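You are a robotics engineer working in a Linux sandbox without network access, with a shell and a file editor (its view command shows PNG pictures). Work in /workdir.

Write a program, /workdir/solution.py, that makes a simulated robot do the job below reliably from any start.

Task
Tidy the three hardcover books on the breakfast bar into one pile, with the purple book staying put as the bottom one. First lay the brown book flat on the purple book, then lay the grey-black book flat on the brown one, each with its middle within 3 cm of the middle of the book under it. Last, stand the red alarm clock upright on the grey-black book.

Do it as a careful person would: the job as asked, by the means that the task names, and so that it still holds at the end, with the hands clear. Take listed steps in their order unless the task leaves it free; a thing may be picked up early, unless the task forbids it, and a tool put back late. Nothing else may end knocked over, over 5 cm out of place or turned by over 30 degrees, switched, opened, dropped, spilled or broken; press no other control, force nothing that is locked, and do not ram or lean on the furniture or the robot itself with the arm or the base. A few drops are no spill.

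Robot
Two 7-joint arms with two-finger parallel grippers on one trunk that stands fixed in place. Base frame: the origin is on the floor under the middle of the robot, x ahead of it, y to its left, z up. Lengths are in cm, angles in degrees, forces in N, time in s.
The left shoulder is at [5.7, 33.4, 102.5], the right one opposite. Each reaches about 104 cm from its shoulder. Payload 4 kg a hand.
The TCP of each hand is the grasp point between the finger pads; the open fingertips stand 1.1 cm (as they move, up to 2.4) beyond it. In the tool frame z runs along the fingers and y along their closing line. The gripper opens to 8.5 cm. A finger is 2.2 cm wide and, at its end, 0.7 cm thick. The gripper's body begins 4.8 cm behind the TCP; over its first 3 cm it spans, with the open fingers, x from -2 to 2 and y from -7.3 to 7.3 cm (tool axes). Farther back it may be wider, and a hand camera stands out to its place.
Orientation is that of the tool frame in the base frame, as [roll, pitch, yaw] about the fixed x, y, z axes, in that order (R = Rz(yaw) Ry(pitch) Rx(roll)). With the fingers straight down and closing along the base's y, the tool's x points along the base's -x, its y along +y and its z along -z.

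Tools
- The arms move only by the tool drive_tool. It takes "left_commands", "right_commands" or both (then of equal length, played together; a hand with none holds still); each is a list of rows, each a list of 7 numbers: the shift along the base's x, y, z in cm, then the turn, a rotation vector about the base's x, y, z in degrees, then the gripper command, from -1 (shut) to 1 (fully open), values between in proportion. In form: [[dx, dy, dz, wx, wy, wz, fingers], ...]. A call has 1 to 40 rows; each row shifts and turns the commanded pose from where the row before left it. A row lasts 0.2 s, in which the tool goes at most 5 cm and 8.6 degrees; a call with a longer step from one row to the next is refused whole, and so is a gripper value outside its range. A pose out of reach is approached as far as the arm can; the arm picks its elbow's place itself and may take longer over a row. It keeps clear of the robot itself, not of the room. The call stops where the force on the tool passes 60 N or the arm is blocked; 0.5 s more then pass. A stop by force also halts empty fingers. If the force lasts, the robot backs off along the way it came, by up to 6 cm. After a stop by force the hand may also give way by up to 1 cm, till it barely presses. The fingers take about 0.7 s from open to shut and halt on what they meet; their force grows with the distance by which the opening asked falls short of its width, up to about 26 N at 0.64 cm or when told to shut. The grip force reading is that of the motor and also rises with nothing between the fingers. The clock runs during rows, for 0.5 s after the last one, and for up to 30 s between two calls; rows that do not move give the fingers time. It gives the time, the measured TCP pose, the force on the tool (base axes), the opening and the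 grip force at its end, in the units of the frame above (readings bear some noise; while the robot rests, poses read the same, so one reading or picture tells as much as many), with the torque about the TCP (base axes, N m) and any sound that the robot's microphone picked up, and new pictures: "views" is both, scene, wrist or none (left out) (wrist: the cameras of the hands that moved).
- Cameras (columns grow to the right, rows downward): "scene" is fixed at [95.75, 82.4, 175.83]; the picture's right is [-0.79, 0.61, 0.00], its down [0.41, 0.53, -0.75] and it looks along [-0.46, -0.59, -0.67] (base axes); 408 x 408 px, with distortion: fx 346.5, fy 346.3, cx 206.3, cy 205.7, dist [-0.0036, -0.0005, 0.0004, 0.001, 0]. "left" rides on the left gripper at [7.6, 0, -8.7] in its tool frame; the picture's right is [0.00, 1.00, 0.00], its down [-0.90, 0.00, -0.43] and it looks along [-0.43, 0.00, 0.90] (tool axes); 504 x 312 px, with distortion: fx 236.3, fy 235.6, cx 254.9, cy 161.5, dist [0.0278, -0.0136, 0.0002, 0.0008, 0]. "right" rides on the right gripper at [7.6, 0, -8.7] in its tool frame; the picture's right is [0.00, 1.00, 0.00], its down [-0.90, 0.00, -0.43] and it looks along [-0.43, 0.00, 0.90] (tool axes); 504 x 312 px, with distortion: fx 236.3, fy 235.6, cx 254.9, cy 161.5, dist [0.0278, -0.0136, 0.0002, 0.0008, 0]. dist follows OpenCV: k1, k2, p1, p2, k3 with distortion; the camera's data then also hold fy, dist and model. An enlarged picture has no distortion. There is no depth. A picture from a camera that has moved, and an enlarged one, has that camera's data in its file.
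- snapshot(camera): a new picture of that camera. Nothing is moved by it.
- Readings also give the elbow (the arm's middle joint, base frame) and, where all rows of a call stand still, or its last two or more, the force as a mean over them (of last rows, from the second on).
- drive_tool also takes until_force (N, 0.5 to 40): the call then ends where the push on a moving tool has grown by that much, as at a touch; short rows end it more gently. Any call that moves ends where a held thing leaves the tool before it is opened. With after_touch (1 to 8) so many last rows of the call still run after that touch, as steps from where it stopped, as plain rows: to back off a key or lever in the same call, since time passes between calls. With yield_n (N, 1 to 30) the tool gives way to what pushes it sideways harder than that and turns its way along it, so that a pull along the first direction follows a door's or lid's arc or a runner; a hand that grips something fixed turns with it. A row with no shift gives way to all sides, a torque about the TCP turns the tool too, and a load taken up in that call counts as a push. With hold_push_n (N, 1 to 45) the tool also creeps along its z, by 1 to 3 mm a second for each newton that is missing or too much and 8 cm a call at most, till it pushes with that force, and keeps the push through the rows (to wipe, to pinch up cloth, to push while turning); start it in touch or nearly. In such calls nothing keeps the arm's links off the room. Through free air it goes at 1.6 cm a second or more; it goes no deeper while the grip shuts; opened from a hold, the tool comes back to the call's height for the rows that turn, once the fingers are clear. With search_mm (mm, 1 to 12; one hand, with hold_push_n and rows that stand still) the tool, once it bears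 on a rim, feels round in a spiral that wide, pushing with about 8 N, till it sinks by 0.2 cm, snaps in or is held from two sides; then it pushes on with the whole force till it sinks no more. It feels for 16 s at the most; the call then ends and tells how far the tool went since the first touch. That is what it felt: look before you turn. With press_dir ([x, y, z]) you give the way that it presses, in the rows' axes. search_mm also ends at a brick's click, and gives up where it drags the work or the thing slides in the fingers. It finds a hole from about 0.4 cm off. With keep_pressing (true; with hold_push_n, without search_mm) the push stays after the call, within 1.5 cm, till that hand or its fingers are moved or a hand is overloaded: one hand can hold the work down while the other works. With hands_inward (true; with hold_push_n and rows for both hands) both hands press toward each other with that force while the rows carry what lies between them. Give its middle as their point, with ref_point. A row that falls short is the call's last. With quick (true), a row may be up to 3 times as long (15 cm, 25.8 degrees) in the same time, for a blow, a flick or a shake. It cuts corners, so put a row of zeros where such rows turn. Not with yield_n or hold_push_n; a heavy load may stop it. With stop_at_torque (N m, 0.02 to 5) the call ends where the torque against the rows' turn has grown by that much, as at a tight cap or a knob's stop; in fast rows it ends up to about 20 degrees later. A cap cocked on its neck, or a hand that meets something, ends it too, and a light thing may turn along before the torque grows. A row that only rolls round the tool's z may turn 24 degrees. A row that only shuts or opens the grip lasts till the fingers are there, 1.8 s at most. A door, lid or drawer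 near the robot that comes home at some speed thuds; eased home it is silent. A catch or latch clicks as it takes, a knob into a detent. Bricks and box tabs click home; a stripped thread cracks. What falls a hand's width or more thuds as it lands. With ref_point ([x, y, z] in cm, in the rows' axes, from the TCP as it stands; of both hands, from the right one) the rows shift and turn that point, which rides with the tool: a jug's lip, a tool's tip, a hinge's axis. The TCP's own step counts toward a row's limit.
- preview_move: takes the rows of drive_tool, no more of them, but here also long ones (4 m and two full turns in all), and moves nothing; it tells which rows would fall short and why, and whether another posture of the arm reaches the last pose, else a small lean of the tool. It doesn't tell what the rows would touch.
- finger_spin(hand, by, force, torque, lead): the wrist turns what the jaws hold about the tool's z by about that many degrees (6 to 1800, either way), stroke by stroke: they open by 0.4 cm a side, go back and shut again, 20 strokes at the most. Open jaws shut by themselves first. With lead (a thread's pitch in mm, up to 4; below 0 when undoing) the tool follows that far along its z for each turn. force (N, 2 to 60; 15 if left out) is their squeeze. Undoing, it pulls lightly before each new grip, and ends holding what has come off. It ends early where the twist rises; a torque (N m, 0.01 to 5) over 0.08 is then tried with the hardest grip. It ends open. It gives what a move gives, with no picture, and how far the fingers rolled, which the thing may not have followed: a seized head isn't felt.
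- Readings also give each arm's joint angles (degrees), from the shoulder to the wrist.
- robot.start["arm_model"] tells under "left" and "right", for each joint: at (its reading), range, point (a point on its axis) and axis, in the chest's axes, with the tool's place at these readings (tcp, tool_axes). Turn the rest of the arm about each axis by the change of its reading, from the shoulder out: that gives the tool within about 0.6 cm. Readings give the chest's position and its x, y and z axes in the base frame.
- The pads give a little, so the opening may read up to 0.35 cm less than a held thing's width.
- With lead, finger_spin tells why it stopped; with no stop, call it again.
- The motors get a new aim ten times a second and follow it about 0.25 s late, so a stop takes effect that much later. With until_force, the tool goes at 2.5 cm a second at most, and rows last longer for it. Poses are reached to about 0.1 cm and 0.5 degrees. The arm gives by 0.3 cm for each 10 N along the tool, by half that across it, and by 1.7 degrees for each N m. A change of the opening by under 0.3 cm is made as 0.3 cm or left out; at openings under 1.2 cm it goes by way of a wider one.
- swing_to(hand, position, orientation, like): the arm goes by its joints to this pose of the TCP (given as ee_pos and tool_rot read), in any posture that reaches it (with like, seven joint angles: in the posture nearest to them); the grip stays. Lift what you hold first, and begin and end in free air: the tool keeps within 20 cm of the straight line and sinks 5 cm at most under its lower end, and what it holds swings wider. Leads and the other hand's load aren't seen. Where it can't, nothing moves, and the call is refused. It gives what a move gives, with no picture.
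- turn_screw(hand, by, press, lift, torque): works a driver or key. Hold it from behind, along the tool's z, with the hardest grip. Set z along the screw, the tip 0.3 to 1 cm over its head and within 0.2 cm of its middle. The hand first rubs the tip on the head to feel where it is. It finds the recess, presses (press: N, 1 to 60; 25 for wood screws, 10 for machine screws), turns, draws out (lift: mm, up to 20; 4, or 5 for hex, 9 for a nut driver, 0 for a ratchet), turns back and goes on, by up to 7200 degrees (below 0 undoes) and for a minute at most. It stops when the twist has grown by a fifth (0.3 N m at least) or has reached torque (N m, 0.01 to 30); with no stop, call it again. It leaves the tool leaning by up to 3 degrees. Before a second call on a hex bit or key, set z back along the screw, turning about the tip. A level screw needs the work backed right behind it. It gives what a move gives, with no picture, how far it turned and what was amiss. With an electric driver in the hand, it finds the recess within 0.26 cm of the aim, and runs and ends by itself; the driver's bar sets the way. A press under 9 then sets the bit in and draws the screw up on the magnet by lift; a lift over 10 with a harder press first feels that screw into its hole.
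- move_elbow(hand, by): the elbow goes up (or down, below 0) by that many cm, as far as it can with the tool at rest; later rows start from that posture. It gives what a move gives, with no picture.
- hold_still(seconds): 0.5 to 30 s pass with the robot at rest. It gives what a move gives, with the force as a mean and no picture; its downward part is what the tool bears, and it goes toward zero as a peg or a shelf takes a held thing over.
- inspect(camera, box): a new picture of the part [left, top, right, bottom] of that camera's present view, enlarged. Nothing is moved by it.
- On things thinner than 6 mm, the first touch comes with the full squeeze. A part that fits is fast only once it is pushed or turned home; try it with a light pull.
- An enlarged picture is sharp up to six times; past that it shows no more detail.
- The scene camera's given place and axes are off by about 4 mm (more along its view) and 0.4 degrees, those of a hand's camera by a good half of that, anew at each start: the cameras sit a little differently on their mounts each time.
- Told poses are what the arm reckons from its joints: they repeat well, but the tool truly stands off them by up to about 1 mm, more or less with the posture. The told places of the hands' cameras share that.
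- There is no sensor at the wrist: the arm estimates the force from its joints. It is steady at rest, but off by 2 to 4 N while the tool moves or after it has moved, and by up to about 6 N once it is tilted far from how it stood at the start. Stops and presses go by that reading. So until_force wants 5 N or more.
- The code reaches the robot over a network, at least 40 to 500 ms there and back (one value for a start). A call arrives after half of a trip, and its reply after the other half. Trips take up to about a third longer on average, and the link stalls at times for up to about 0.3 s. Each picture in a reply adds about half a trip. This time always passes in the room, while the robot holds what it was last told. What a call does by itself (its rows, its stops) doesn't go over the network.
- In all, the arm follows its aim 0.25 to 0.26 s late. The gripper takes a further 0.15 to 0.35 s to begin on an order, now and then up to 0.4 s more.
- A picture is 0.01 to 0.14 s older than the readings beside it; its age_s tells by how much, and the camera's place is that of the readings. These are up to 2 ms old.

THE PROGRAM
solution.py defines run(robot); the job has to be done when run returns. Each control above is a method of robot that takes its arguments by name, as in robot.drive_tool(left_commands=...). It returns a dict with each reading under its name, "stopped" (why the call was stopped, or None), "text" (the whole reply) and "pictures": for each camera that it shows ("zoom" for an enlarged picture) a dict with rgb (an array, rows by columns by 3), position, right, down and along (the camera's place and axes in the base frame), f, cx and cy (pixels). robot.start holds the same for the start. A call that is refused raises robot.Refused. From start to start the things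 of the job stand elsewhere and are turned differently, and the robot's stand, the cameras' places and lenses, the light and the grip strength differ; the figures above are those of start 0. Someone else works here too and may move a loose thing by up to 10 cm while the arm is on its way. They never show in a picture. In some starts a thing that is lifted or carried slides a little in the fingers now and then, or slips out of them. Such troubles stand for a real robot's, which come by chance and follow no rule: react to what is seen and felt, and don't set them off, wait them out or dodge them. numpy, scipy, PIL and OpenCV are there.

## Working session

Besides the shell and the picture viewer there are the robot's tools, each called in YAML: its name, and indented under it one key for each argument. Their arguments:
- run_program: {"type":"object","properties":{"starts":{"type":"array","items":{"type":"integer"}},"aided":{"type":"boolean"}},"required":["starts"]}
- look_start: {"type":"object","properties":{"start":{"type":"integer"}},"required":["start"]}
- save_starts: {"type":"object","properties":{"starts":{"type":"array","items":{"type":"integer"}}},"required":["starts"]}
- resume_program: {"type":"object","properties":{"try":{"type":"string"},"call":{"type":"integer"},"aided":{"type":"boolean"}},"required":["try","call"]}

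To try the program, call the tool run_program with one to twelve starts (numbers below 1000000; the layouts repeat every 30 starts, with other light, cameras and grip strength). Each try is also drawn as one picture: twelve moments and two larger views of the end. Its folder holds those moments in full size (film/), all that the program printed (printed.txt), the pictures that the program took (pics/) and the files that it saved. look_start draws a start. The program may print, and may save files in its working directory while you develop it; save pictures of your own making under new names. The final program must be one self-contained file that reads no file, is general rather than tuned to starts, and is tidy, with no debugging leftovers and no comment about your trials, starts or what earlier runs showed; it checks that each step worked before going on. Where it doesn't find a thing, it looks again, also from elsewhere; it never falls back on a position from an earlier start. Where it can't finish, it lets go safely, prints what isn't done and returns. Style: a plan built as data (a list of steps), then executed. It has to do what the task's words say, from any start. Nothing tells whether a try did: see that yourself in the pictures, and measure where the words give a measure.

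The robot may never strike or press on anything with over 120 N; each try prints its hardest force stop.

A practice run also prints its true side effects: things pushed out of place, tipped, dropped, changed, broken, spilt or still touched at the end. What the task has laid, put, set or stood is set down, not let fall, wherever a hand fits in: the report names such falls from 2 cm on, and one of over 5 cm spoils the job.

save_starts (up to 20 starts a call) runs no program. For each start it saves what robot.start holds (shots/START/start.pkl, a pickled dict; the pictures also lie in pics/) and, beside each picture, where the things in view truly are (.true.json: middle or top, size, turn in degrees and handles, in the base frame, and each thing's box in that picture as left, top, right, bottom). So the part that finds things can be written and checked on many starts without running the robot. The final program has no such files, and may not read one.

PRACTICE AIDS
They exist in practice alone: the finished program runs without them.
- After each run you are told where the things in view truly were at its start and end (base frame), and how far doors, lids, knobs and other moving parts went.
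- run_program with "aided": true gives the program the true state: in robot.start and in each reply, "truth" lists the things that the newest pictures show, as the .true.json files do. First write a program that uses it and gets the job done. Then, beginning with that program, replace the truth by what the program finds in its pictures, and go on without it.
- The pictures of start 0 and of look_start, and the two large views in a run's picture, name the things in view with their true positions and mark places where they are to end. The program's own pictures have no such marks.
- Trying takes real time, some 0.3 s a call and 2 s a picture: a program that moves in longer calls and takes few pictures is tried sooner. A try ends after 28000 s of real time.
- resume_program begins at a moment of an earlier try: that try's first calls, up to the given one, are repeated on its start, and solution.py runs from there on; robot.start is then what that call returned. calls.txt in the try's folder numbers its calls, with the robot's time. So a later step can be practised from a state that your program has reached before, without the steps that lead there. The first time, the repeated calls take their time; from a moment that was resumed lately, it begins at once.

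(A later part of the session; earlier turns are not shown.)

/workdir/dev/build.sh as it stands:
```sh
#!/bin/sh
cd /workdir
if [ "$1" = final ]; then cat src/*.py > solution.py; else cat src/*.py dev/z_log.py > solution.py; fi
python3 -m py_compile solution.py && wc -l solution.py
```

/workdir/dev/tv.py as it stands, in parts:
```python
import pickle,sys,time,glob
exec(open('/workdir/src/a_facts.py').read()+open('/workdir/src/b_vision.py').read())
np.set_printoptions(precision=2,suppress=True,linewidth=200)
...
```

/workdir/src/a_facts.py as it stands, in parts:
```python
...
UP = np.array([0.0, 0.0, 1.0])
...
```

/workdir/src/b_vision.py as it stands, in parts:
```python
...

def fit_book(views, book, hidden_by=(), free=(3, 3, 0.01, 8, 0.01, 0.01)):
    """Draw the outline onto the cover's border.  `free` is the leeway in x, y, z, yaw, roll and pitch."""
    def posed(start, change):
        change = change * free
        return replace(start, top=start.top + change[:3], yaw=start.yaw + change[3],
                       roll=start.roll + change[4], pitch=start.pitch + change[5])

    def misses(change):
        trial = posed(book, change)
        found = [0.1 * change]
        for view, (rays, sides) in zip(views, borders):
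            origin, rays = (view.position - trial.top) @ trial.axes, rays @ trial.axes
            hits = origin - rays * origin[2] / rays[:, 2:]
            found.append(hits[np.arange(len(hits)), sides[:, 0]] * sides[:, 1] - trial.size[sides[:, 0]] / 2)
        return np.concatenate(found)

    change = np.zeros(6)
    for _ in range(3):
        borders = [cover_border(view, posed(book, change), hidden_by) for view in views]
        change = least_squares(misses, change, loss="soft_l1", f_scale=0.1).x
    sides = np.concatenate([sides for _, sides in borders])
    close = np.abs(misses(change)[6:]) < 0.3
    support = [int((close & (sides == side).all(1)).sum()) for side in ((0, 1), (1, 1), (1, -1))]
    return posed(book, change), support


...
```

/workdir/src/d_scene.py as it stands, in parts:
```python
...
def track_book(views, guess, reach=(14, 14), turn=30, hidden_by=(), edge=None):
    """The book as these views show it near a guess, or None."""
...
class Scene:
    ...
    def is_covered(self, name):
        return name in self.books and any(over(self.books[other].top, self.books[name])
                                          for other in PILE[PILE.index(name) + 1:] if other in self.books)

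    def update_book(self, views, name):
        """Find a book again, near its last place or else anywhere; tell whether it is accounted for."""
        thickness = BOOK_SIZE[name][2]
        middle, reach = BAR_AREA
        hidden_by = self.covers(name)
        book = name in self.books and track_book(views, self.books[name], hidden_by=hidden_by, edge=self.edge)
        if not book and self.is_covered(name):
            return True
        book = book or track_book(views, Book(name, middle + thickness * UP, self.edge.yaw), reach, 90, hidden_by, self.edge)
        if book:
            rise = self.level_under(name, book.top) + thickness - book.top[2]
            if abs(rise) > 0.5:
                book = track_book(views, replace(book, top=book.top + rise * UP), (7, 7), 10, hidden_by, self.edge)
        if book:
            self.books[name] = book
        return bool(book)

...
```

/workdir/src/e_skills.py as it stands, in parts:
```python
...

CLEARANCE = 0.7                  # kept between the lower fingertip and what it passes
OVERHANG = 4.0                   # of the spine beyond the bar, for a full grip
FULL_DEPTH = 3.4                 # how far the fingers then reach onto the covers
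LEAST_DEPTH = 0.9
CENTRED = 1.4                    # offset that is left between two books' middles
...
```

run_program:
  starts: [1]
  aided: true

```text
start 1: the program ran to its end; ended at 201 s after 126 calls; force stops 0; side effects: none; picture: runs/012_start1/film.png
truly, at the start (base frame, cm): book middle [66.8, 29.5, 93.2], turned -46.0 degrees; book middle [66.5, 2.6, 93.0], turned 0.0 degrees; book middle [66.0, -27.0, 93.1], turned 0.0 degrees; alarm clock middle [85.5, 11.0, 99.1], turned 89.0 degrees
truly, at the end (base frame, cm): book middle [65.9, 2.4, 96.1], turned 7.0 degrees; book middle [66.5, 2.6, 93.0], turned 3.0 degrees; book middle [66.0, 1.8, 99.4], turned 9.0 degrees; alarm clock middle [67.2, 1.2, 108.6], turned 145.0 degrees
truly, parts that move: kitchen scale tare button slides from 0 (shut) to 2 (open) mm: -0 at the start, -0 to -0 on the way, -0 at the end
Trouble: the grey-black book has been moved
Done: the books are piled and the clock stands on them.
```

```bash
cd /workdir; cut -c1-260 runs/012_start1/log.txt
```

```text
1 t=3.9 _run_module_as_main>_run_code>unroll left n=10 p=[30.35, 58.09, 118.7] r=[-180.0, 0.1, 0.0] F=[0.2, -1.7, -0.5] gap=8.51 q=[-74, 7, -33, 74, 4, 100, 42] 
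1 t=3.9 _run_module_as_main>_run_code>unroll right n=10 p=[35.79, -11.62, 120.1] r=[-179.9, 0.1, 0.0] F=[-1.3, 0.8, 1.1] gap=8.51 q=[70, 9, 44, 70, -6, 103, -28] 
2 t=7.0 survey>first_look>views_from left n=11 p=[54.05, 22.01, 124.01] r=[179.8, -37.8, 0.4] F=[-0.4, -0.8, 0.1] gap=8.51 q=[-50, 5, -77, 81, 23, 64, -29] 
2 t=7.0 survey>first_look>views_from right n=11 p=[54.04, -22.02, 123.96] r=[179.6, -38.3, 0.4] F=[-0.3, 0.0, -1.4] gap=8.51 q=[66, -2, 44, 85, 17, 62, -25] 
3 snap left ['first_look', 'views_from', 'view'] TRUTH brown=[66.8, 29.5, 93.2] yaw-46.0 tilt90 z[91.5, 94.9] purple=[66.5, 2.6, 93.0] yaw0.0 tilt90 z[91.5, 94.4] grey-black=[66.0, -27.0, 93.1] yaw0.0 tilt90 z[91.5, 94.7] clock=[85.5, 11.0, 99.1] yaw89.0 tilt4
4 snap right ['first_look', 'views_from', 'view'] 
5 t=8.9 survey>first_look>views_from left n=2 p=[58.9, 22.51, 123.97] r=[-179.9, -30.0, -0.4] F=[-0.4, -1.3, 0.3] gap=8.51 q=[-25, 21, -67, 64, 37, 81, -33] 
5 t=8.9 survey>first_look>views_from right n=2 p=[58.83, -17.43, 123.98] r=[-179.9, -30.0, -0.4] F=[-0.4, 1.4, 0.3] gap=8.51 q=[54, 16, 47, 64, -6, 75, -11] 
6 snap left ['first_look', 'views_from', 'view'] 
7 snap right ['first_look', 'views_from', 'view'] 
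8 t=10.0 _run_code>survey>views_from left n=1 p=[58.28, 22.53, 124.0] r=[-179.9, -30.2, 0.1] F=[-1.6, -1.5, 0.0] gap=8.51 q=[-27, 21, -69, 66, 37, 81, -34] 
8 t=10.0 _run_code>survey>views_from right n=1 p=[58.37, -17.49, 124.0] r=[-179.8, -30.1, 0.1] F=[-0.8, 1.6, 0.4] gap=8.51 q=[55, 15, 47, 65, -6, 75, -11] 
9 snap left ['survey', 'views_from', 'view'] 
10 snap right ['survey', 'views_from', 'view'] 
      clock True [85.42 10.8  91.5 ] [92.55  0.83] err (array([-0.08, -0.2 ,  0.1 ]), 4)
      book grey-black True [ 66.45 -27.18  94.51] [ 0.3 -0.   0. ] err [ 0.45 -0.18 -0.19]
      book brown True [67.05 29.47 94.79] [-0.2  0.   0. ] err [ 0.25 -0.03 -0.11]
      book purple True [66.77  2.45 94.24] [ 0.1 -0.  -0. ] err [ 0.27 -0.15 -0.21]
## Next: lay the brown book on the purple book
11 t=14.9 _run_code>lay_book>slide_book left n=10 p=[77.28, 29.5, 100.8] r=[179.9, -25.0, 0.1] F=[0.6, -1.3, 0.6] gap=8.51 q=[-19, 51, -56, 58, 52, 66, -29] 
11 t=14.9 _run_code>lay_book>slide_book right n=10 p=[58.38, -29.62, 124.04] r=[179.7, -29.9, -0.1] F=[-1.8, 0.6, 0.0] gap=8.51 q=[42, 10, 48, 70, -9, 73, 3] 
12 t=18.1 lay_book>slide_book>feel left n=13 p=[77.29, 29.47, 94.49] r=[179.9, -24.8, 0.7] F=[-2.4, -2.3, 0.8] gap=8.51 q=[-19, 53, -52, 65, 54, 58, -34] 
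13 t=19.9 lay_book>slide_book>feel left n=6 p=[74.71, 29.56, 94.88] r=[179.9, -25.3, 0.3] F=[2.9, -1.6, 1.9] gap=8.51 q=[-22, 50, -54, 72, 55, 55, -37] 
14 t=20.7 lay_book>slide_book>move left n=1 p=[75.42, 29.51, 94.54] r=[179.9, -24.8, 0.2] F=[-0.4, -0.1, -0.2] gap=8.51 q=[-21, 51, -54, 70, 55, 56, -36] 
15 t=22.6 lay_book>slide_book>move left n=6 p=[75.48, 29.53, 112.86] r=[179.9, -24.9, 0.1] F=[0.0, -1.6, 0.0] gap=8.51 q=[-14, 46, -58, 42, 48, 82, -21] 
16 t=23.9 _run_code>stand_back>open_to left n=4 p=[75.49, 29.53, 112.82] r=[-180.0, -24.9, 0.2] F=[-0.4, -1.5, 0.4] gap=8.51 q=[-14, 46, -58, 42, 48, 82, -21] 
17 t=25.8 _run_module_as_main>_run_code>stand_back left n=6 p=[71.27, 29.51, 121.92] r=[179.9, -24.9, 0.2] F=[-0.9, -2.4, -0.9] gap=8.51 q=[-11, 41, -59, 31, 47, 95, -17] 
18 t=27.9 _run_code>survey>views_from left n=4 p=[58.4, 22.5, 123.93] r=[-179.9, -30.1, 0.0] F=[-0.8, -1.0, 0.2] gap=8.51 q=[-26, 21, -68, 65, 37, 81, -34] 
18 t=27.9 _run_code>survey>views_from right n=4 p=[58.29, -17.7, 124.02] r=[179.9, -29.9, 0.0] F=[-0.4, 0.5, 0.0] gap=8.51 q=[54, 15, 47, 65, -5, 75, -12] 
19 snap left ['survey', 'views_from', 'view'] TRUTH brown=[66.1, 29.5, 93.2] yaw-37.0 tilt90 z[91.5, 94.9]
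20 snap right ['survey', 'views_from', 'view'] 
      clock True [85.43 10.85 91.5 ] [92.41  0.83] err (array([-0.07, -0.15,  0.1 ]), 3)
      book grey-black True [ 66.46 -27.17  94.48] [ 0.6 -0.   0. ] err [ 0.46 -0.17 -0.22]
      book brown True [66.25 29.43 94.78] [ 0.3  0.  -0. ] err [ 0.15 -0.07 -0.12]
      book purple True [66.77  2.49 94.23] [ 0. -0. -0.] err [ 0.27 -0.11 -0.22]
## Next: lay the brown book on the purple book
21 t=29.8 _run_code>lay_book>move left n=1 p=[58.31, 18.58, 124.02] r=[-179.8, -30.0, 0.0] F=[-2.6, -0.7, 0.9] gap=8.51 q=[-17, 22, -65, 63, 40, 83, -39] 
22 t=33.9 lay_book>take_book>move right n=15 p=[50.26, 28.49, 93.03] r=[90.1, 0.1, 95.2] F=[-3.2, 1.6, -1.5] gap=5.85 q=[95, 75, 39, 70, 74, 54, -50] 
23 snap left ['lay_book', 'take_book', 'view'] 
      book brown True [66.24 29.53 94.78] [ 0.1  0.  -0. ] err [ 0.14  0.04 -0.12]
24 t=35.8 lay_book>take_book>move right n=2 p=[54.25, 29.18, 93.14] r=[90.3, 0.0, 95.4] F=[-4.3, 1.1, -1.7] gap=5.85 q=[91, 76, 40, 65, 75, 51, -48] 
25 snap left ['lay_book', 'take_book', 'view'] 
      book brown True [66.25 29.54 94.78] [ 0.1  0.  -0. ] err [ 0.15  0.04 -0.12]
26 t=38.5 lay_book>take_book>feel right n=9 p=[58.13, 29.39, 93.08] r=[89.9, 0.2, 95.3] F=[-4.7, 1.9, -2.4] gap=5.85 q=[87, 78, 40, 61, 75, 50, -46] 
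27 t=40.5 lay_book>take_book>open_to right n=4 p=[58.12, 29.35, 93.19] r=[89.7, 0.1, 95.3] F=[-4.4, 2.5, 1.0] gap=3.34 q=[87, 78, 40, 61, 76, 50, -46] 
28 t=41.5 lay_book>take_book>move right n=2 p=[57.06, 29.28, 93.21] r=[89.9, 0.0, 94.7] F=[0.8, 2.8, 0.2] gap=3.34 q=[88, 78, 40, 61, 75, 51, -46] 
29 t=43.7 lay_book>take_book>open_to right n=4 p=[57.06, 29.28, 93.22] r=[89.9, 0.0, 94.7] F=[-3.2, 2.5, -1.5] gap=5.85 q=[88, 78, 40, 62, 75, 51, -46] 
30 snap left ['lay_book', 'take_book', 'view'] TRUTH brown=[65.0, 29.3, 93.2] yaw-26.0 tilt90 z[91.5, 94.9]
      book brown True [65.19 29.38 94.78] [-0.2  0.  -0. ] err [ 0.19  0.09 -0.12]
31 t=45.1 lay_book>take_book>feel right n=3 p=[57.96, 29.53, 92.91] r=[89.9, 0.0, 94.7] F=[-2.8, 1.9, -1.7] gap=5.85 q=[86, 78, 39, 60, 74, 51, -45] 
32 t=46.9 lay_book>take_book>open_to right n=4 p=[57.98, 29.51, 93.21] r=[90.0, -0.1, 94.7] F=[-2.9, 1.6, 1.5] gap=3.34 q=[86, 78, 39, 60, 74, 51, -45] 
33 t=48.3 _run_code>lay_book>move right n=4 p=[57.96, 29.42, 97.36] r=[90.7, -0.1, 94.8] F=[-2.9, 2.7, -8.4] gap=3.34 q=[87, 73, 39, 62, 75, 50, -42] 
34 snap left ['_run_code', 'lay_book', 'view'] TRUTH brown=[65.0, 29.2, 97.2] yaw178.0 tilt90 z[95.3, 99.0]
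      book purple True [66.73  2.61 94.25] [-0.2 -0.  -0. ] err [ 0.23  0.01 -0.2 ]
35 t=53.1 _run_code>lay_book>move right n=20 p=[55.95, 2.85, 97.8] r=[90.6, 0.1, 94.6] F=[-2.4, 2.6, -8.1] gap=3.34 q=[94, 63, 50, 120, 122, 48, -105] 
36 snap left ['_run_code', 'lay_book', 'view'] TRUTH brown=[62.9, 2.7, 97.7] yaw-174.0 tilt90 z[95.9, 99.6]
      book purple True [66.73  2.61 94.25] [-0.2 -0.  -0. ] err [ 0.23  0.01 -0.2 ]
37 t=54.8 _run_code>lay_book>feel right n=4 p=[56.05, 2.85, 96.12] r=[89.5, 0.0, 94.6] F=[-6.1, 2.1, -4.7] gap=3.34 q=[93, 66, 49, 119, 120, 50, -107] 
38 t=56.8 _run_code>lay_book>open_to right n=4 p=[56.03, 2.84, 96.02] r=[89.9, -0.2, 94.6] F=[-5.6, 2.2, -1.4] gap=5.43 q=[93, 66, 48, 119, 121, 50, -107] 
39 t=58.6 _run_code>lay_book>move right n=3 p=[50.01, 2.36, 96.04] r=[90.1, -0.2, 94.6] F=[-4.4, 2.6, -1.6] gap=5.43 q=[93, 59, 34, 124, 113, 62, -100] 
40 t=59.4 _run_module_as_main>_run_code>stand_back right n=1 p=[50.03, 2.41, 96.01] r=[90.1, -0.1, 94.6] F=[-4.2, 2.5, -1.4] gap=5.43 q=[93, 59, 34, 124, 113, 62, -100] 
41 t=62.8 _run_module_as_main>_run_code>stand_back right n=14 p=[58.38, -17.29, 124.02] r=[-179.8, -30.2, 0.3] F=[-0.7, 1.4, -0.8] gap=8.51 q=[46, 14, 34, 65, 0, 75, -15] 
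42 t=63.7 _run_code>survey>views_from left n=1 p=[58.37, 22.63, 124.08] r=[179.9, -30.0, -0.2] F=[-1.2, -0.7, -0.6] gap=8.51 q=[-26, 20, -67, 65, 35, 80, -33] 
42 t=63.7 _run_code>survey>views_from right n=1 p=[58.44, -17.48, 123.94] r=[-179.8, -29.8, -0.3] F=[-1.1, 2.5, 0.5] gap=8.51 q=[46, 14, 34, 64, 0, 75, -15] 
43 snap left ['survey', 'views_from', 'view'] TRUTH brown=[63.0, 2.6, 96.1] yaw0.0 tilt90 z[94.4, 97.8]
44 snap right ['survey', 'views_from', 'view'] 
      clock True [85.45 10.79 91.5 ] [93.    0.83] err (array([-0.05, -0.21,  0.1 ]), 4)
      book grey-black True [ 66.48 -27.18  94.46] [ 0.6 -0.   0. ] err [ 0.48 -0.18 -0.24]
      book brown True [63.17  2.53 97.62] [ 0.  0. -0.] err [ 0.17 -0.07 -0.18]
      book purple True [65.94  2.77 94.25] [-2.6 -0.  -0. ] err [-0.56  0.17 -0.2 ]
## Next: centre the brown book on the purple book
45 t=67.3 _run_code>centre_book>slide_book left n=10 p=[52.55, 3.0, 103.49] r=[180.0, -40.1, -2.3] F=[-2.5, -1.5, 1.1] gap=8.51 q=[10, 26, -53, 101, 68, 57, -91] 
45 t=67.3 _run_code>centre_book>slide_book right n=10 p=[58.26, -29.2, 124.04] r=[179.8, -30.2, 0.0] F=[-1.0, 0.6, -1.3] gap=8.51 q=[35, 9, 37, 70, -5, 72, 0] 
46 t=70.7 centre_book>slide_book>feel left n=14 p=[52.64, 3.0, 96.56] r=[-180.0, -40.0, -2.7] F=[-1.9, -1.1, 0.6] gap=8.51 q=[14, 31, -47, 108, 79, 52, -104] 
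47 t=73.1 centre_book>slide_book>feel left n=9 p=[56.81, 2.83, 96.58] r=[-180.0, -40.0, -2.7] F=[-4.8, -0.6, 1.6] gap=8.51 q=[12, 34, -47, 102, 79, 52, -99] 
48 t=73.9 centre_book>slide_book>move left n=1 p=[55.82, 2.83, 96.59] r=[180.0, -40.1, -2.8] F=[-1.5, -0.7, 0.5] gap=8.51 q=[12, 33, -47, 104, 80, 52, -100] 
49 t=75.7 centre_book>slide_book>move left n=6 p=[55.88, 2.89, 115.64] r=[179.9, -39.9, -2.7] F=[-3.0, -2.7, 1.2] gap=8.51 q=[6, 24, -58, 81, 57, 68, -69] 
50 t=77.2 _run_code>stand_back>open_to left n=4 p=[55.87, 2.88, 115.61] r=[180.0, -40.0, -2.7] F=[-3.0, -2.5, 1.5] gap=8.51 q=[6, 24, -58, 81, 57, 68, -69] 
51 t=79.0 _run_module_as_main>_run_code>stand_back left n=6 p=[49.42, 3.14, 123.27] r=[-180.0, -40.1, -2.7] F=[-2.3, -0.2, -0.6] gap=8.51 q=[6, 16, -61, 75, 49, 78, -64] 
52 t=80.8 _run_code>survey>views_from left n=6 p=[58.32, 22.76, 124.04] r=[179.7, -29.8, 0.1] F=[-1.2, -1.5, 1.6] gap=8.51 q=[-26, 20, -66, 65, 34, 80, -32] 
52 t=80.8 _run_code>survey>views_from right n=6 p=[58.4, -17.3, 123.99] r=[179.9, -30.2, 0.0] F=[-1.1, 1.8, -0.7] gap=8.51 q=[48, 14, 36, 64, -1, 75, -15] 
53 snap left ['survey', 'views_from', 'view'] TRUTH brown=[65.8, 2.4, 96.1] yaw0.0 tilt90 z[94.4, 97.8]
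54 snap right ['survey', 'views_from', 'view'] 
      clock True [85.42 10.83 91.5 ] [92.68  0.83] err (array([-0.08, -0.17,  0.1 ]), 4)
      book grey-black True [ 66.44 -27.17  94.44] [ 0.6 -0.   0. ] err [ 0.44 -0.17 -0.26]
      book brown True [66.1   2.36 97.58] [-2.5  0.  -0. ] err [ 0.3  -0.04 -0.22]
      book purple True [65.94  2.77 94.25] [-2.6 -0.  -0. ] err [-0.56  0.17 -0.2 ]
## Next: lay the grey-black book on the brown book
55 t=82.5 _run_code>lay_book>move right n=1 p=[58.35, -15.16, 123.99] r=[-180.0, -29.7, -0.1] F=[-1.4, 1.1, 0.5] gap=8.51 q=[49, 16, 35, 62, -1, 76, -17] 
56 t=86.8 lay_book>take_book>move left n=15 p=[50.83, -27.26, 92.92] r=[-89.9, -0.2, -89.3] F=[-4.9, -0.9, 1.3] gap=5.62 q=[67, 75, -23, 62, 117, 94, -42] 
57 snap right ['lay_book', 'take_book', 'view'] 
      book grey-black True [ 66.51 -27.27  94.45] [ 0. -0.  0.] err [ 0.51 -0.27 -0.25]
58 t=88.7 lay_book>take_book>move left n=1 p=[54.37, -27.46, 92.63] r=[-90.1, 0.5, -90.0] F=[-5.1, 0.5, 0.6] gap=5.62 q=[65, 76, -22, 60, 118, 90, -40] 
59 snap right ['lay_book', 'take_book', 'view'] TRUTH grey-black=[69.8, -30.7, 93.1] yaw26.0 tilt90 z[91.5, 94.7]
      book grey-black True [ 70.31 -30.98  94.45] [ 1.4 -0.   0. ] err [ 0.51 -0.28 -0.25]
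## Trouble: the grey-black book has been moved
60 t=90.7 _run_module_as_main>_run_code>stand_back left n=2 p=[51.1, -27.35, 92.72] r=[-90.1, 0.6, -90.0] F=[-6.4, -0.1, 0.6] gap=5.62 q=[67, 75, -23, 63, 118, 94, -42] 
61 t=94.4 _run_module_as_main>_run_code>stand_back left n=15 p=[58.3, 22.72, 124.14] r=[179.7, -29.9, 0.5] F=[-2.2, -1.1, -0.6] gap=8.51 q=[-26, 20, -65, 65, 34, 80, -32] 
62 t=95.2 _run_code>survey>views_from left n=1 p=[58.4, 22.77, 123.94] r=[-179.6, -30.0, -0.4] F=[-1.9, -0.4, 0.7] gap=8.51 q=[-25, 20, -65, 65, 35, 80, -32] 
62 t=95.2 _run_code>survey>views_from right n=1 p=[58.37, -17.19, 124.03] r=[179.8, -30.1, 0.1] F=[-1.0, 1.3, 1.5] gap=8.51 q=[48, 14, 35, 64, 0, 75, -15] 
63 snap left ['survey', 'views_from', 'view'] 
64 snap right ['survey', 'views_from', 'view'] 
      clock True [85.46 10.81 91.5 ] [93.14  0.84] err (array([-0.04, -0.19,  0.1 ]), 4)
      book grey-black True [ 70.29 -30.91  94.47] [ 1.1 -0.  -0. ] err [ 0.49 -0.21 -0.23]
      book brown True [66.12  2.26 97.58] [-2.5  0.  -0. ] err [ 0.32 -0.13 -0.22]
      book purple True [65.94  2.77 94.25] [-2.6 -0.  -0. ] err [-0.56  0.17 -0.2 ]
## Next: lay the grey-black book on the brown book
65 t=99.0 _run_code>lay_book>slide_book left n=11 p=[58.36, 34.83, 124.03] r=[179.6, -30.0, 0.5] F=[-1.4, -1.2, 0.2] gap=8.51 q=[-49, 19, -70, 68, 26, 76, -16] 
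65 t=99.0 _run_code>lay_book>slide_book right n=11 p=[79.81, -30.87, 103.49] r=[180.0, -29.9, 0.5] F=[-0.2, 0.4, -0.9] gap=8.51 q=[15, 42, 29, 58, -25, 55, 12] 
66 t=103.6 lay_book>slide_book>feel right n=19 p=[79.84, -30.92, 94.19] r=[-180.0, -29.9, 0.0] F=[-0.9, 3.0, 2.3] gap=8.51 q=[14, 45, 25, 68, -27, 41, 15] 
67 t=106.9 lay_book>slide_book>feel right n=13 p=[73.49, -30.86, 94.48] r=[-179.8, -30.2, 0.3] F=[1.2, 1.3, 3.3] gap=8.51 q=[17, 37, 25, 84, -27, 33, 19] 
68 t=107.7 lay_book>slide_book>move right n=1 p=[74.4, -30.92, 94.29] r=[180.0, -30.1, 0.4] F=[-2.9, 1.6, 0.9] gap=8.51 q=[16, 38, 25, 82, -27, 34, 19] 
69 t=109.8 lay_book>slide_book>move right n=7 p=[74.46, -30.93, 115.7] r=[180.0, -30.2, 0.4] F=[-0.9, 0.8, 0.2] gap=8.51 q=[16, 32, 31, 53, -21, 69, 9] 
70 t=111.2 _run_code>stand_back>open_to right n=4 p=[74.47, -30.93, 115.68] r=[180.0, -30.2, 0.4] F=[-0.9, 0.7, 0.0] gap=8.51 q=[16, 32, 31, 53, -21, 69, 9] 
71 t=113.0 _run_module_as_main>_run_code>stand_back right n=6 p=[69.41, -30.98, 124.29] r=[180.0, -30.3, 0.3] F=[0.6, 1.5, 0.6] gap=8.51 q=[17, 27, 32, 45, -18, 81, 7] 
72 t=114.8 _run_code>survey>views_from left n=5 p=[58.34, 22.79, 123.98] r=[179.9, -30.0, -0.3] F=[-0.9, -0.1, 0.2] gap=8.51 q=[-26, 20, -65, 65, 34, 80, -32] 
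72 t=114.8 _run_code>survey>views_from right n=5 p=[58.43, -17.19, 124.0] r=[-179.8, -30.1, 0.1] F=[-0.5, 2.4, 1.2] gap=8.51 q=[46, 14, 34, 64, 0, 75, -15] 
73 snap left ['survey', 'views_from', 'view'] TRUTH grey-black=[65.2, -30.6, 93.1] yaw0.0 tilt90 z[91.5, 94.7]
74 snap right ['survey', 'views_from', 'view'] 
      clock True [85.41 10.84 91.5 ] [92.18  0.83] err (array([-0.09, -0.16,  0.1 ]), 3)
      book grey-black True [ 65.69 -30.77  94.48] [ 0.6 -0.  -0. ] err [ 0.49 -0.17 -0.22]
      book brown True [66.12  2.3  97.58] [-2.4  0.  -0. ] err [ 0.32 -0.1  -0.22]
      book purple True [65.94  2.77 94.25] [-2.6 -0.  -0. ] err [-0.56  0.17 -0.2 ]
## Next: lay the grey-black book on the brown book
75 t=116.5 _run_code>lay_book>move right n=1 p=[58.37, -17.39, 123.96] r=[179.7, -29.8, 0.0] F=[0.0, 2.9, 0.7] gap=8.51 q=[46, 14, 34, 64, 0, 75, -15] 
76 t=121.1 lay_book>take_book>move left n=16 p=[50.65, -29.36, 93.0] r=[-89.7, -0.1, -99.7] F=[-5.5, -0.9, 1.3] gap=5.62 q=[65, 72, -23, 72, 125, 89, -47] 
77 snap right ['lay_book', 'take_book', 'view'] 
      book grey-black True [ 65.7  -30.79  94.49] [ 0.5 -0.  -0. ] err [ 0.5  -0.19 -0.21]
78 t=122.1 lay_book>take_book>move left n=1 p=[54.41, -30.08, 92.86] r=[-90.2, 0.0, -99.2] F=[-5.8, -1.8, 2.2] gap=5.62 q=[63, 73, -22, 66, 125, 84, -45] 
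79 snap right ['lay_book', 'take_book', 'view'] 
      book grey-black True [ 65.7  -30.78  94.5 ] [ 0.5 -0.  -0. ] err [ 0.5  -0.18 -0.2 ]
80 t=125.5 lay_book>take_book>feel left n=9 p=[58.39, -30.55, 92.83] r=[-90.2, 0.0, -99.6] F=[-5.6, -0.7, 2.1] gap=5.62 q=[60, 75, -22, 62, 128, 80, -43] 
81 t=127.6 lay_book>take_book>open_to left n=4 p=[58.32, -30.58, 93.01] r=[-90.1, 0.0, -99.6] F=[-6.7, -0.8, 4.1] gap=3.15 q=[60, 75, -22, 62, 128, 80, -43] 
82 t=128.6 lay_book>take_book>move left n=2 p=[57.41, -30.47, 92.97] r=[-89.9, 0.0, -99.6] F=[-1.9, -2.2, 3.5] gap=3.15 q=[61, 74, -22, 63, 127, 81, -43] 
83 t=130.6 lay_book>take_book>open_to left n=4 p=[57.14, -30.61, 92.9] r=[-89.8, 0.0, -99.6] F=[-5.9, -0.3, 0.9] gap=5.62 q=[61, 75, -22, 63, 127, 81, -43] 
84 snap right ['lay_book', 'take_book', 'view'] TRUTH grey-black=[64.3, -30.5, 93.1] yaw0.0 tilt90 z[91.5, 94.7]
      book grey-black True [ 64.76 -30.66  94.51] [ 0.6 -0.  -0. ] err [ 0.46 -0.16 -0.19]
85 t=132.0 lay_book>take_book>feel left n=3 p=[58.44, -30.56, 92.82] r=[-89.8, 0.0, -99.6] F=[-6.5, -0.3, 1.2] gap=5.62 q=[60, 75, -21, 62, 128, 80, -43] 
86 t=134.0 lay_book>take_book>open_to left n=4 p=[58.39, -30.58, 93.01] r=[-89.7, 0.0, -99.5] F=[-6.3, 0.2, 2.7] gap=3.15 q=[60, 75, -21, 62, 128, 80, -43] 
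87 t=135.9 _run_code>lay_book>move left n=6 p=[58.49, -30.61, 100.81] r=[-90.1, 0.1, -99.5] F=[-6.3, -0.7, -4.7] gap=3.15 q=[59, 67, -23, 64, 125, 78, -37] 
88 snap right ['_run_code', 'lay_book', 'view'] TRUTH grey-black=[64.4, -30.5, 100.9] yaw156.0 tilt90 z[99.2, 102.5]
      book brown True [66.12  2.26 97.59] [-2.4  0.  -0. ] err [ 0.32 -0.14 -0.21]
89 t=141.6 _run_code>lay_book>move left n=24 p=[55.54, 1.85, 101.07] r=[-90.0, 0.0, -92.6] F=[-5.6, -0.7, -5.3] gap=3.15 q=[42, 48, -22, 125, 128, 97, -73] 
90 snap right ['_run_code', 'lay_book', 'view'] TRUTH grey-black=[61.4, 2.7, 101.1] yaw-173.0 tilt90 z[99.5, 102.7]
      book brown True [66.12  2.33 97.59] [-2.8  0.  -0. ] err [ 0.32 -0.07 -0.21]
91 t=143.3 _run_code>lay_book>feel left n=4 p=[55.65, 1.92, 99.35] r=[-89.9, 0.1, -93.1] F=[-6.3, -1.8, -0.1] gap=3.15 q=[42, 51, -21, 125, 129, 99, -75] 
92 t=146.0 _run_code>lay_book>open_to left n=4 p=[55.64, 1.92, 99.32] r=[-89.8, 0.1, -93.1] F=[-5.7, -1.5, 2.0] gap=5.24 q=[42, 51, -21, 125, 130, 99, -75] 
93 t=147.2 _run_code>lay_book>move left n=3 p=[49.63, 2.35, 99.2] r=[-90.0, 0.1, -93.1] F=[-4.7, -0.4, 1.9] gap=5.24 q=[52, 50, -19, 131, 120, 102, -82] 
94 t=148.0 _run_module_as_main>_run_code>stand_back left n=1 p=[49.67, 2.32, 99.23] r=[-90.0, 0.1, -93.0] F=[-5.3, -0.4, 1.6] gap=5.24 q=[52, 50, -19, 130, 119, 102, -82] 
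95 t=152.1 _run_module_as_main>_run_code>stand_back left n=14 p=[58.36, 22.76, 123.84] r=[179.8, -29.9, 0.2] F=[-1.6, -1.1, 0.4] gap=8.51 q=[-3, 12, -25, 66, 15, 75, -21] 
96 t=153.1 _run_code>survey>views_from left n=1 p=[58.35, 22.75, 124.05] r=[179.8, -29.9, 0.2] F=[-2.2, -1.5, -0.7] gap=8.51 q=[-3, 12, -25, 66, 15, 75, -21] 
96 t=153.1 _run_code>survey>views_from right n=1 p=[58.31, -17.22, 124.03] r=[-179.8, -30.0, 0.2] F=[-0.7, 1.0, 1.6] gap=8.51 q=[46, 14, 34, 64, 0, 75, -15] 
97 snap left ['survey', 'views_from', 'view'] TRUTH grey-black=[61.5, 2.7, 99.4] yaw0.0 tilt90 z[97.8, 101.0]
98 snap right ['survey', 'views_from', 'view'] 
      clock True [85.43 10.83 91.5 ] [93.05  0.84] err (array([-0.07, -0.17,  0.1 ]), 4)
      book grey-black True [ 61.74   2.59 100.78] [ 7. -0. -0.] err [ 0.24 -0.11 -0.22]
      book brown True [65.99  2.41 97.59] [-3.4  0.  -0. ] err [ 0.19  0.01 -0.21]
      book purple True [65.94  2.77 94.25] [-2.6 -0.  -0. ] err [-0.56  0.17 -0.2 ]
## Next: centre the grey-black book on the brown book
99 t=157.3 _run_code>centre_book>slide_book left n=10 p=[51.19, 3.25, 106.83] r=[-180.0, -40.0, -3.6] F=[-1.8, -1.4, 1.3] gap=8.51 q=[25, 15, -29, 100, 52, 49, -78] 
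99 t=157.3 _run_code>centre_book>slide_book right n=10 p=[58.38, -29.22, 124.03] r=[-179.9, -30.0, -0.2] F=[-0.7, 2.2, 0.7] gap=8.51 q=[34, 9, 36, 70, -6, 73, 0] 
100 t=160.9 centre_book>slide_book>feel left n=15 p=[50.99, 3.19, 99.78] r=[-179.9, -40.0, -3.6] F=[-2.1, -1.7, 1.8] gap=8.51 q=[30, 20, -25, 108, 63, 42, -93] 
101 t=164.3 centre_book>slide_book>feel left n=14 p=[57.68, 2.83, 99.8] r=[179.9, -40.4, -3.1] F=[-4.0, -2.8, 0.0] gap=8.51 q=[26, 26, -23, 100, 62, 40, -86] 
102 t=165.2 centre_book>slide_book>move left n=1 p=[56.73, 2.81, 99.79] r=[179.9, -40.5, -3.1] F=[-1.0, 0.2, 0.6] gap=8.51 q=[27, 25, -23, 101, 63, 40, -87] 
103 t=167.0 centre_book>slide_book>move left n=6 p=[56.65, 2.88, 118.87] r=[-180.0, -40.3, -3.2] F=[-0.9, -1.5, 0.0] gap=8.51 q=[21, 18, -32, 76, 42, 64, -56] 
104 t=168.4 _run_code>stand_back>open_to left n=4 p=[56.66, 2.88, 118.83] r=[-179.9, -40.4, -3.2] F=[-1.4, -1.6, 0.4] gap=8.51 q=[21, 18, -32, 76, 42, 64, -57] 
105 t=170.2 _run_module_as_main>_run_code>stand_back left n=6 p=[50.19, 3.16, 126.44] r=[-179.9, -40.4, -3.3] F=[-1.9, -2.0, -0.9] gap=8.51 q=[24, 12, -34, 69, 39, 77, -54] 
106 t=172.8 _run_code>survey>views_from left n=6 p=[58.33, 22.73, 123.99] r=[-179.8, -30.1, -0.2] F=[-0.8, -0.7, 0.9] gap=8.51 q=[-5, 12, -28, 66, 17, 75, -21] 
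106 t=172.8 _run_code>survey>views_from right n=6 p=[58.37, -17.27, 123.94] r=[-179.8, -30.0, -0.2] F=[0.3, 1.8, -0.4] gap=8.51 q=[44, 14, 31, 64, 1, 75, -16] 
107 snap left ['survey', 'views_from', 'view'] TRUTH grey-black=[66.0, 1.8, 99.4] yaw4.0 tilt90 z[97.8, 101.0]
108 snap right ['survey', 'views_from', 'view'] 
      clock True [85.45 10.83 91.5 ] [92.42  0.83] err (array([-0.05, -0.17,  0.1 ]), 3)
      book grey-black True [ 66.3    1.67 100.79] [-3. -0. -0.] err [ 0.3  -0.13 -0.21]
      book brown True [65.99  2.41 97.59] [-3.4  0.  -0. ] err [ 0.09  0.01 -0.21]
      book purple True [65.94  2.77 94.25] [-2.6 -0.  -0. ] err [-0.56  0.17 -0.2 ]
## Next: stand the alarm clock on the grey-black book
109 t=174.6 _run_code>stand_clock>move right n=2 p=[58.31, -23.21, 124.01] r=[-179.9, -29.9, 0.3] F=[-1.6, 2.4, -0.9] gap=8.51 q=[38, 10, 32, 68, -2, 73, -8] 
110 t=176.6 _run_code>stand_clock>move left n=6 p=[74.52, 18.6, 114.01] r=[179.6, -59.8, -34.5] F=[-4.9, -1.7, -0.7] gap=8.51 q=[-34, 35, -56, 86, -1, 18, 34] 
111 snap left ['_run_code', 'stand_clock', 'view'] 
      clock True [85.22 10.91 91.5 ] [81.59  0.82] err (array([-0.28, -0.09,  0.1 ]), -7)
112 t=178.3 _run_code>stand_clock>move left n=4 p=[80.0, 14.49, 109.96] r=[-179.7, -60.0, -35.4] F=[-4.4, -1.6, 0.6] gap=8.51 q=[-22, 42, -47, 78, 2, 15, 32] 
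113 snap left ['_run_code', 'stand_clock', 'view'] 
      clock True [85.17 11.04 91.5 ] [82.84  0.78] err (array([-0.33,  0.04,  0.1 ]), -6)
114 t=180.0 _run_code>stand_clock>move left n=4 p=[84.93, 11.27, 106.45] r=[-179.6, -60.0, -35.5] F=[-4.1, -3.0, 0.7] gap=8.51 q=[-13, 49, -41, 69, 3, 15, 31] 
115 t=183.4 _run_code>stand_clock>open_to left n=4 p=[84.93, 11.36, 106.5] r=[179.7, -60.1, -34.9] F=[-4.6, -1.5, 0.9] gap=0.34 q=[-14, 49, -42, 69, 3, 15, 31] 
116 t=185.6 _run_code>stand_clock>move left n=8 p=[84.9, 11.34, 117.35] r=[179.9, -60.0, -35.1] F=[-4.1, -1.1, -2.3] gap=0.34 q=[-10, 43, -40, 56, 2, 31, 27] 
117 snap right ['_run_code', 'stand_clock', 'view'] TRUTH clock=[85.9, 10.4, 109.9] yaw145.0 tilt0 z[102.2, 117.6]
      book grey-black True [ 66.29   1.52 100.8 ] [-3.3 -0.  -0. ] err [ 0.29 -0.28 -0.2 ]
118 t=189.5 _run_code>stand_clock>move left n=15 p=[65.99, 1.65, 117.33] r=[179.7, -59.9, -34.5] F=[-3.2, -2.6, -3.3] gap=0.34 q=[0, 19, -31, 92, 0, 12, 10] 
119 t=191.2 _run_code>stand_clock>feel left n=5 p=[66.0, 1.74, 116.09] r=[179.6, -59.9, -34.5] F=[-3.3, -2.1, -0.8] gap=0.34 q=[0, 19, -31, 94, 0, 10, 11] STOP stopped in row 5 (left hand): the force on the tool changed by as much as was asked; the commanded p
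      >> stopped in row 5 (left hand): the force on the tool changed by as much as was asked; the commanded pose now lies on the row's line, as far along as the tool got
120 t=193.6 _run_code>stand_clock>open_to left n=4 p=[66.01, 1.71, 116.08] r=[179.8, -60.0, -34.6] F=[-1.4, -2.3, 0.7] gap=8.47 q=[0, 19, -31, 94, 0, 10, 11] 
121 t=195.4 _run_code>stand_clock>move left n=6 p=[58.85, 6.68, 121.0] r=[179.8, -60.0, -34.6] F=[-3.9, -1.7, 0.4] gap=8.51 q=[-31, 8, -57, 100, -17, 17, 26] 
122 t=196.8 _run_code>stand_back>open_to left n=4 p=[58.9, 6.65, 121.02] r=[179.7, -60.0, -34.6] F=[-4.1, -2.3, 0.7] gap=8.51 q=[-31, 8, -57, 100, -17, 17, 26] 
123 t=198.9 _run_module_as_main>_run_code>stand_back left n=6 p=[51.81, 11.58, 126.01] r=[179.8, -60.1, -34.6] F=[-3.4, -0.9, 0.1] gap=8.51 q=[-50, -14, -47, 103, -60, 46, 61] 
124 t=200.8 _run_code>survey>views_from left n=6 p=[58.38, 22.77, 123.96] r=[179.9, -29.7, 0.3] F=[-1.3, -1.1, 0.4] gap=8.51 q=[-119, -28, -91, 65, -38, 83, 15] 
124 t=200.8 _run_code>survey>views_from right n=6 p=[58.35, -17.27, 124.04] r=[180.0, -30.0, 0.2] F=[-1.1, 1.8, 1.1] gap=8.51 q=[44, 14, 30, 64, 1, 75, -16] 
125 snap left ['survey', 'views_from', 'view'] TRUTH clock=[67.2, 1.2, 108.6] yaw145.0 tilt4 z[100.7, 116.4]
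126 snap right ['survey', 'views_from', 'view'] 
      clock True [ 67.15   0.88 100.8 ] [145.27   0.74] err (array([-0.05, -0.32, -0.1 ]), 0)
      book grey-black True [ 66.33   1.71 100.78] [-3.  0. -0.] err [ 0.33 -0.09 -0.22]
      book brown True [65.99  2.41 97.59] [-3.4  0.  -0. ] err [ 0.09  0.01 -0.21]
      book purple True [65.94  2.77 94.25] [-2.6 -0.  -0. ] err [-0.56  0.17 -0.2 ]
## Done: the books are piled and the clock stands on them.
```

View /workdir/runs/012_start1/film.png

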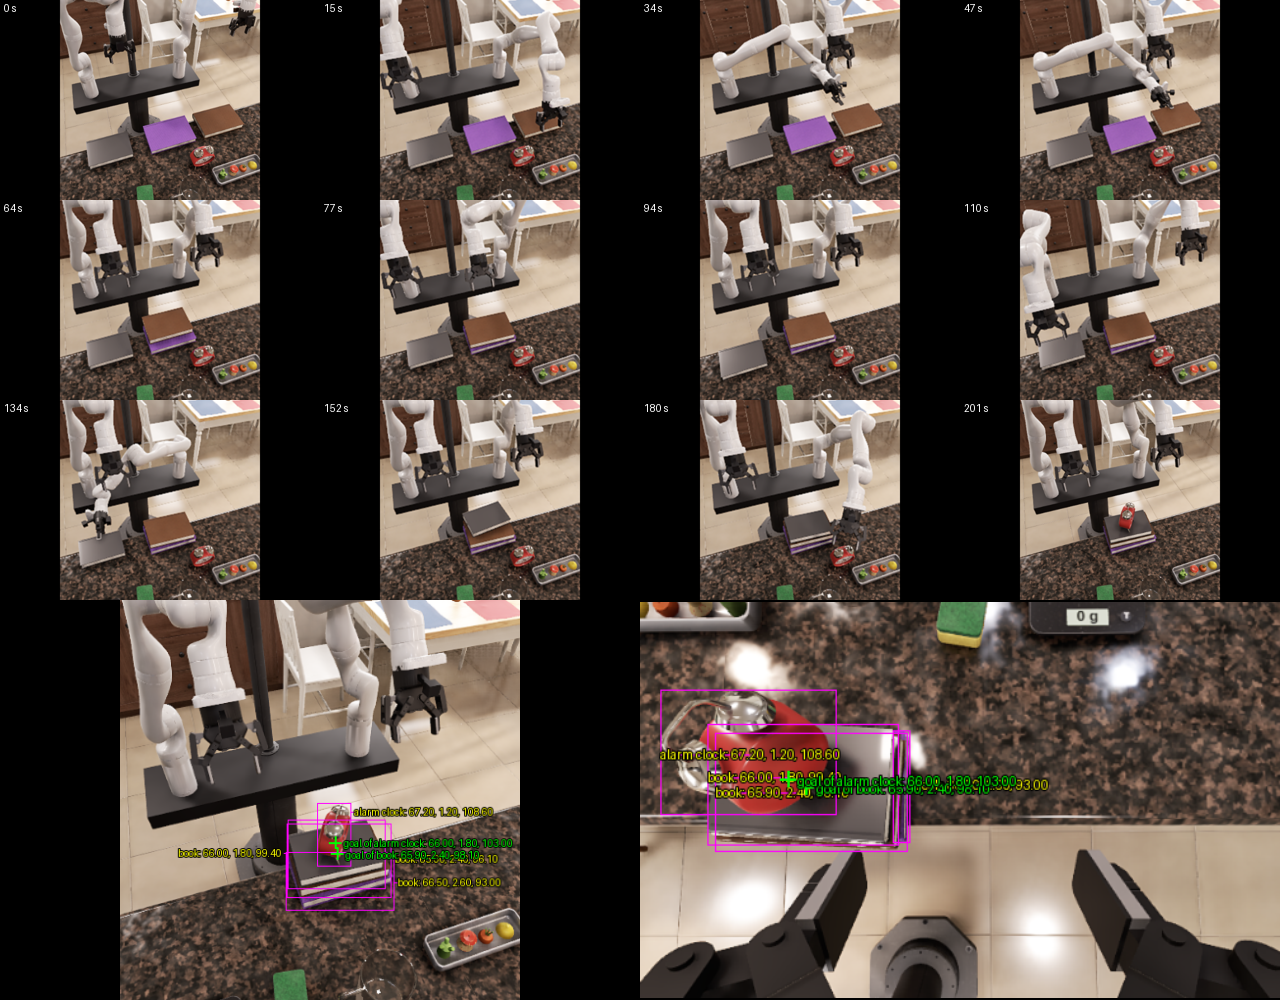

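```bash
cd /workdir; python3 - <<'E'
s=open('src/b_vision.py').read()
s=s.replace("free=(3, 3, 0.01, 8, 0.01, 0.01)","free=(3, 3, 0, 8, 0, 0)")
open('src/b_vision.py','w').write(s)
s=open('src/d_scene.py').read()
s=s.replace('''        if not book and self.is_covered(name):
            return True
''','''        if self.is_covered(name) and (not book or np.linalg.norm(book.top - self.books[name].top) < 1.5):
            return True
''')
s=s.replace('''            if abs(rise) > 0.5:
                book = track_book(views, replace(book, top=book.top + rise * UP), (7, 7), 10, hidden_by, self.edge)
''','''            book = replace(book, top=book.top + rise * UP)
            if abs(rise) > 0.3:
                book = track_book(views, book, (7, 7), 10, hidden_by, self.edge)
''')
open('src/d_scene.py','w').write(s)
s=open('src/e_skills.py').read()
s=s.replace("CLEARANCE = 0.7 ","CLEARANCE = 0.55").replace("LEAST_DEPTH = 0.9","LEAST_DEPTH = 0.7")
open('src/e_skills.py','w').write(s)
E
dev/build.sh
```

```text
969 solution.py
```

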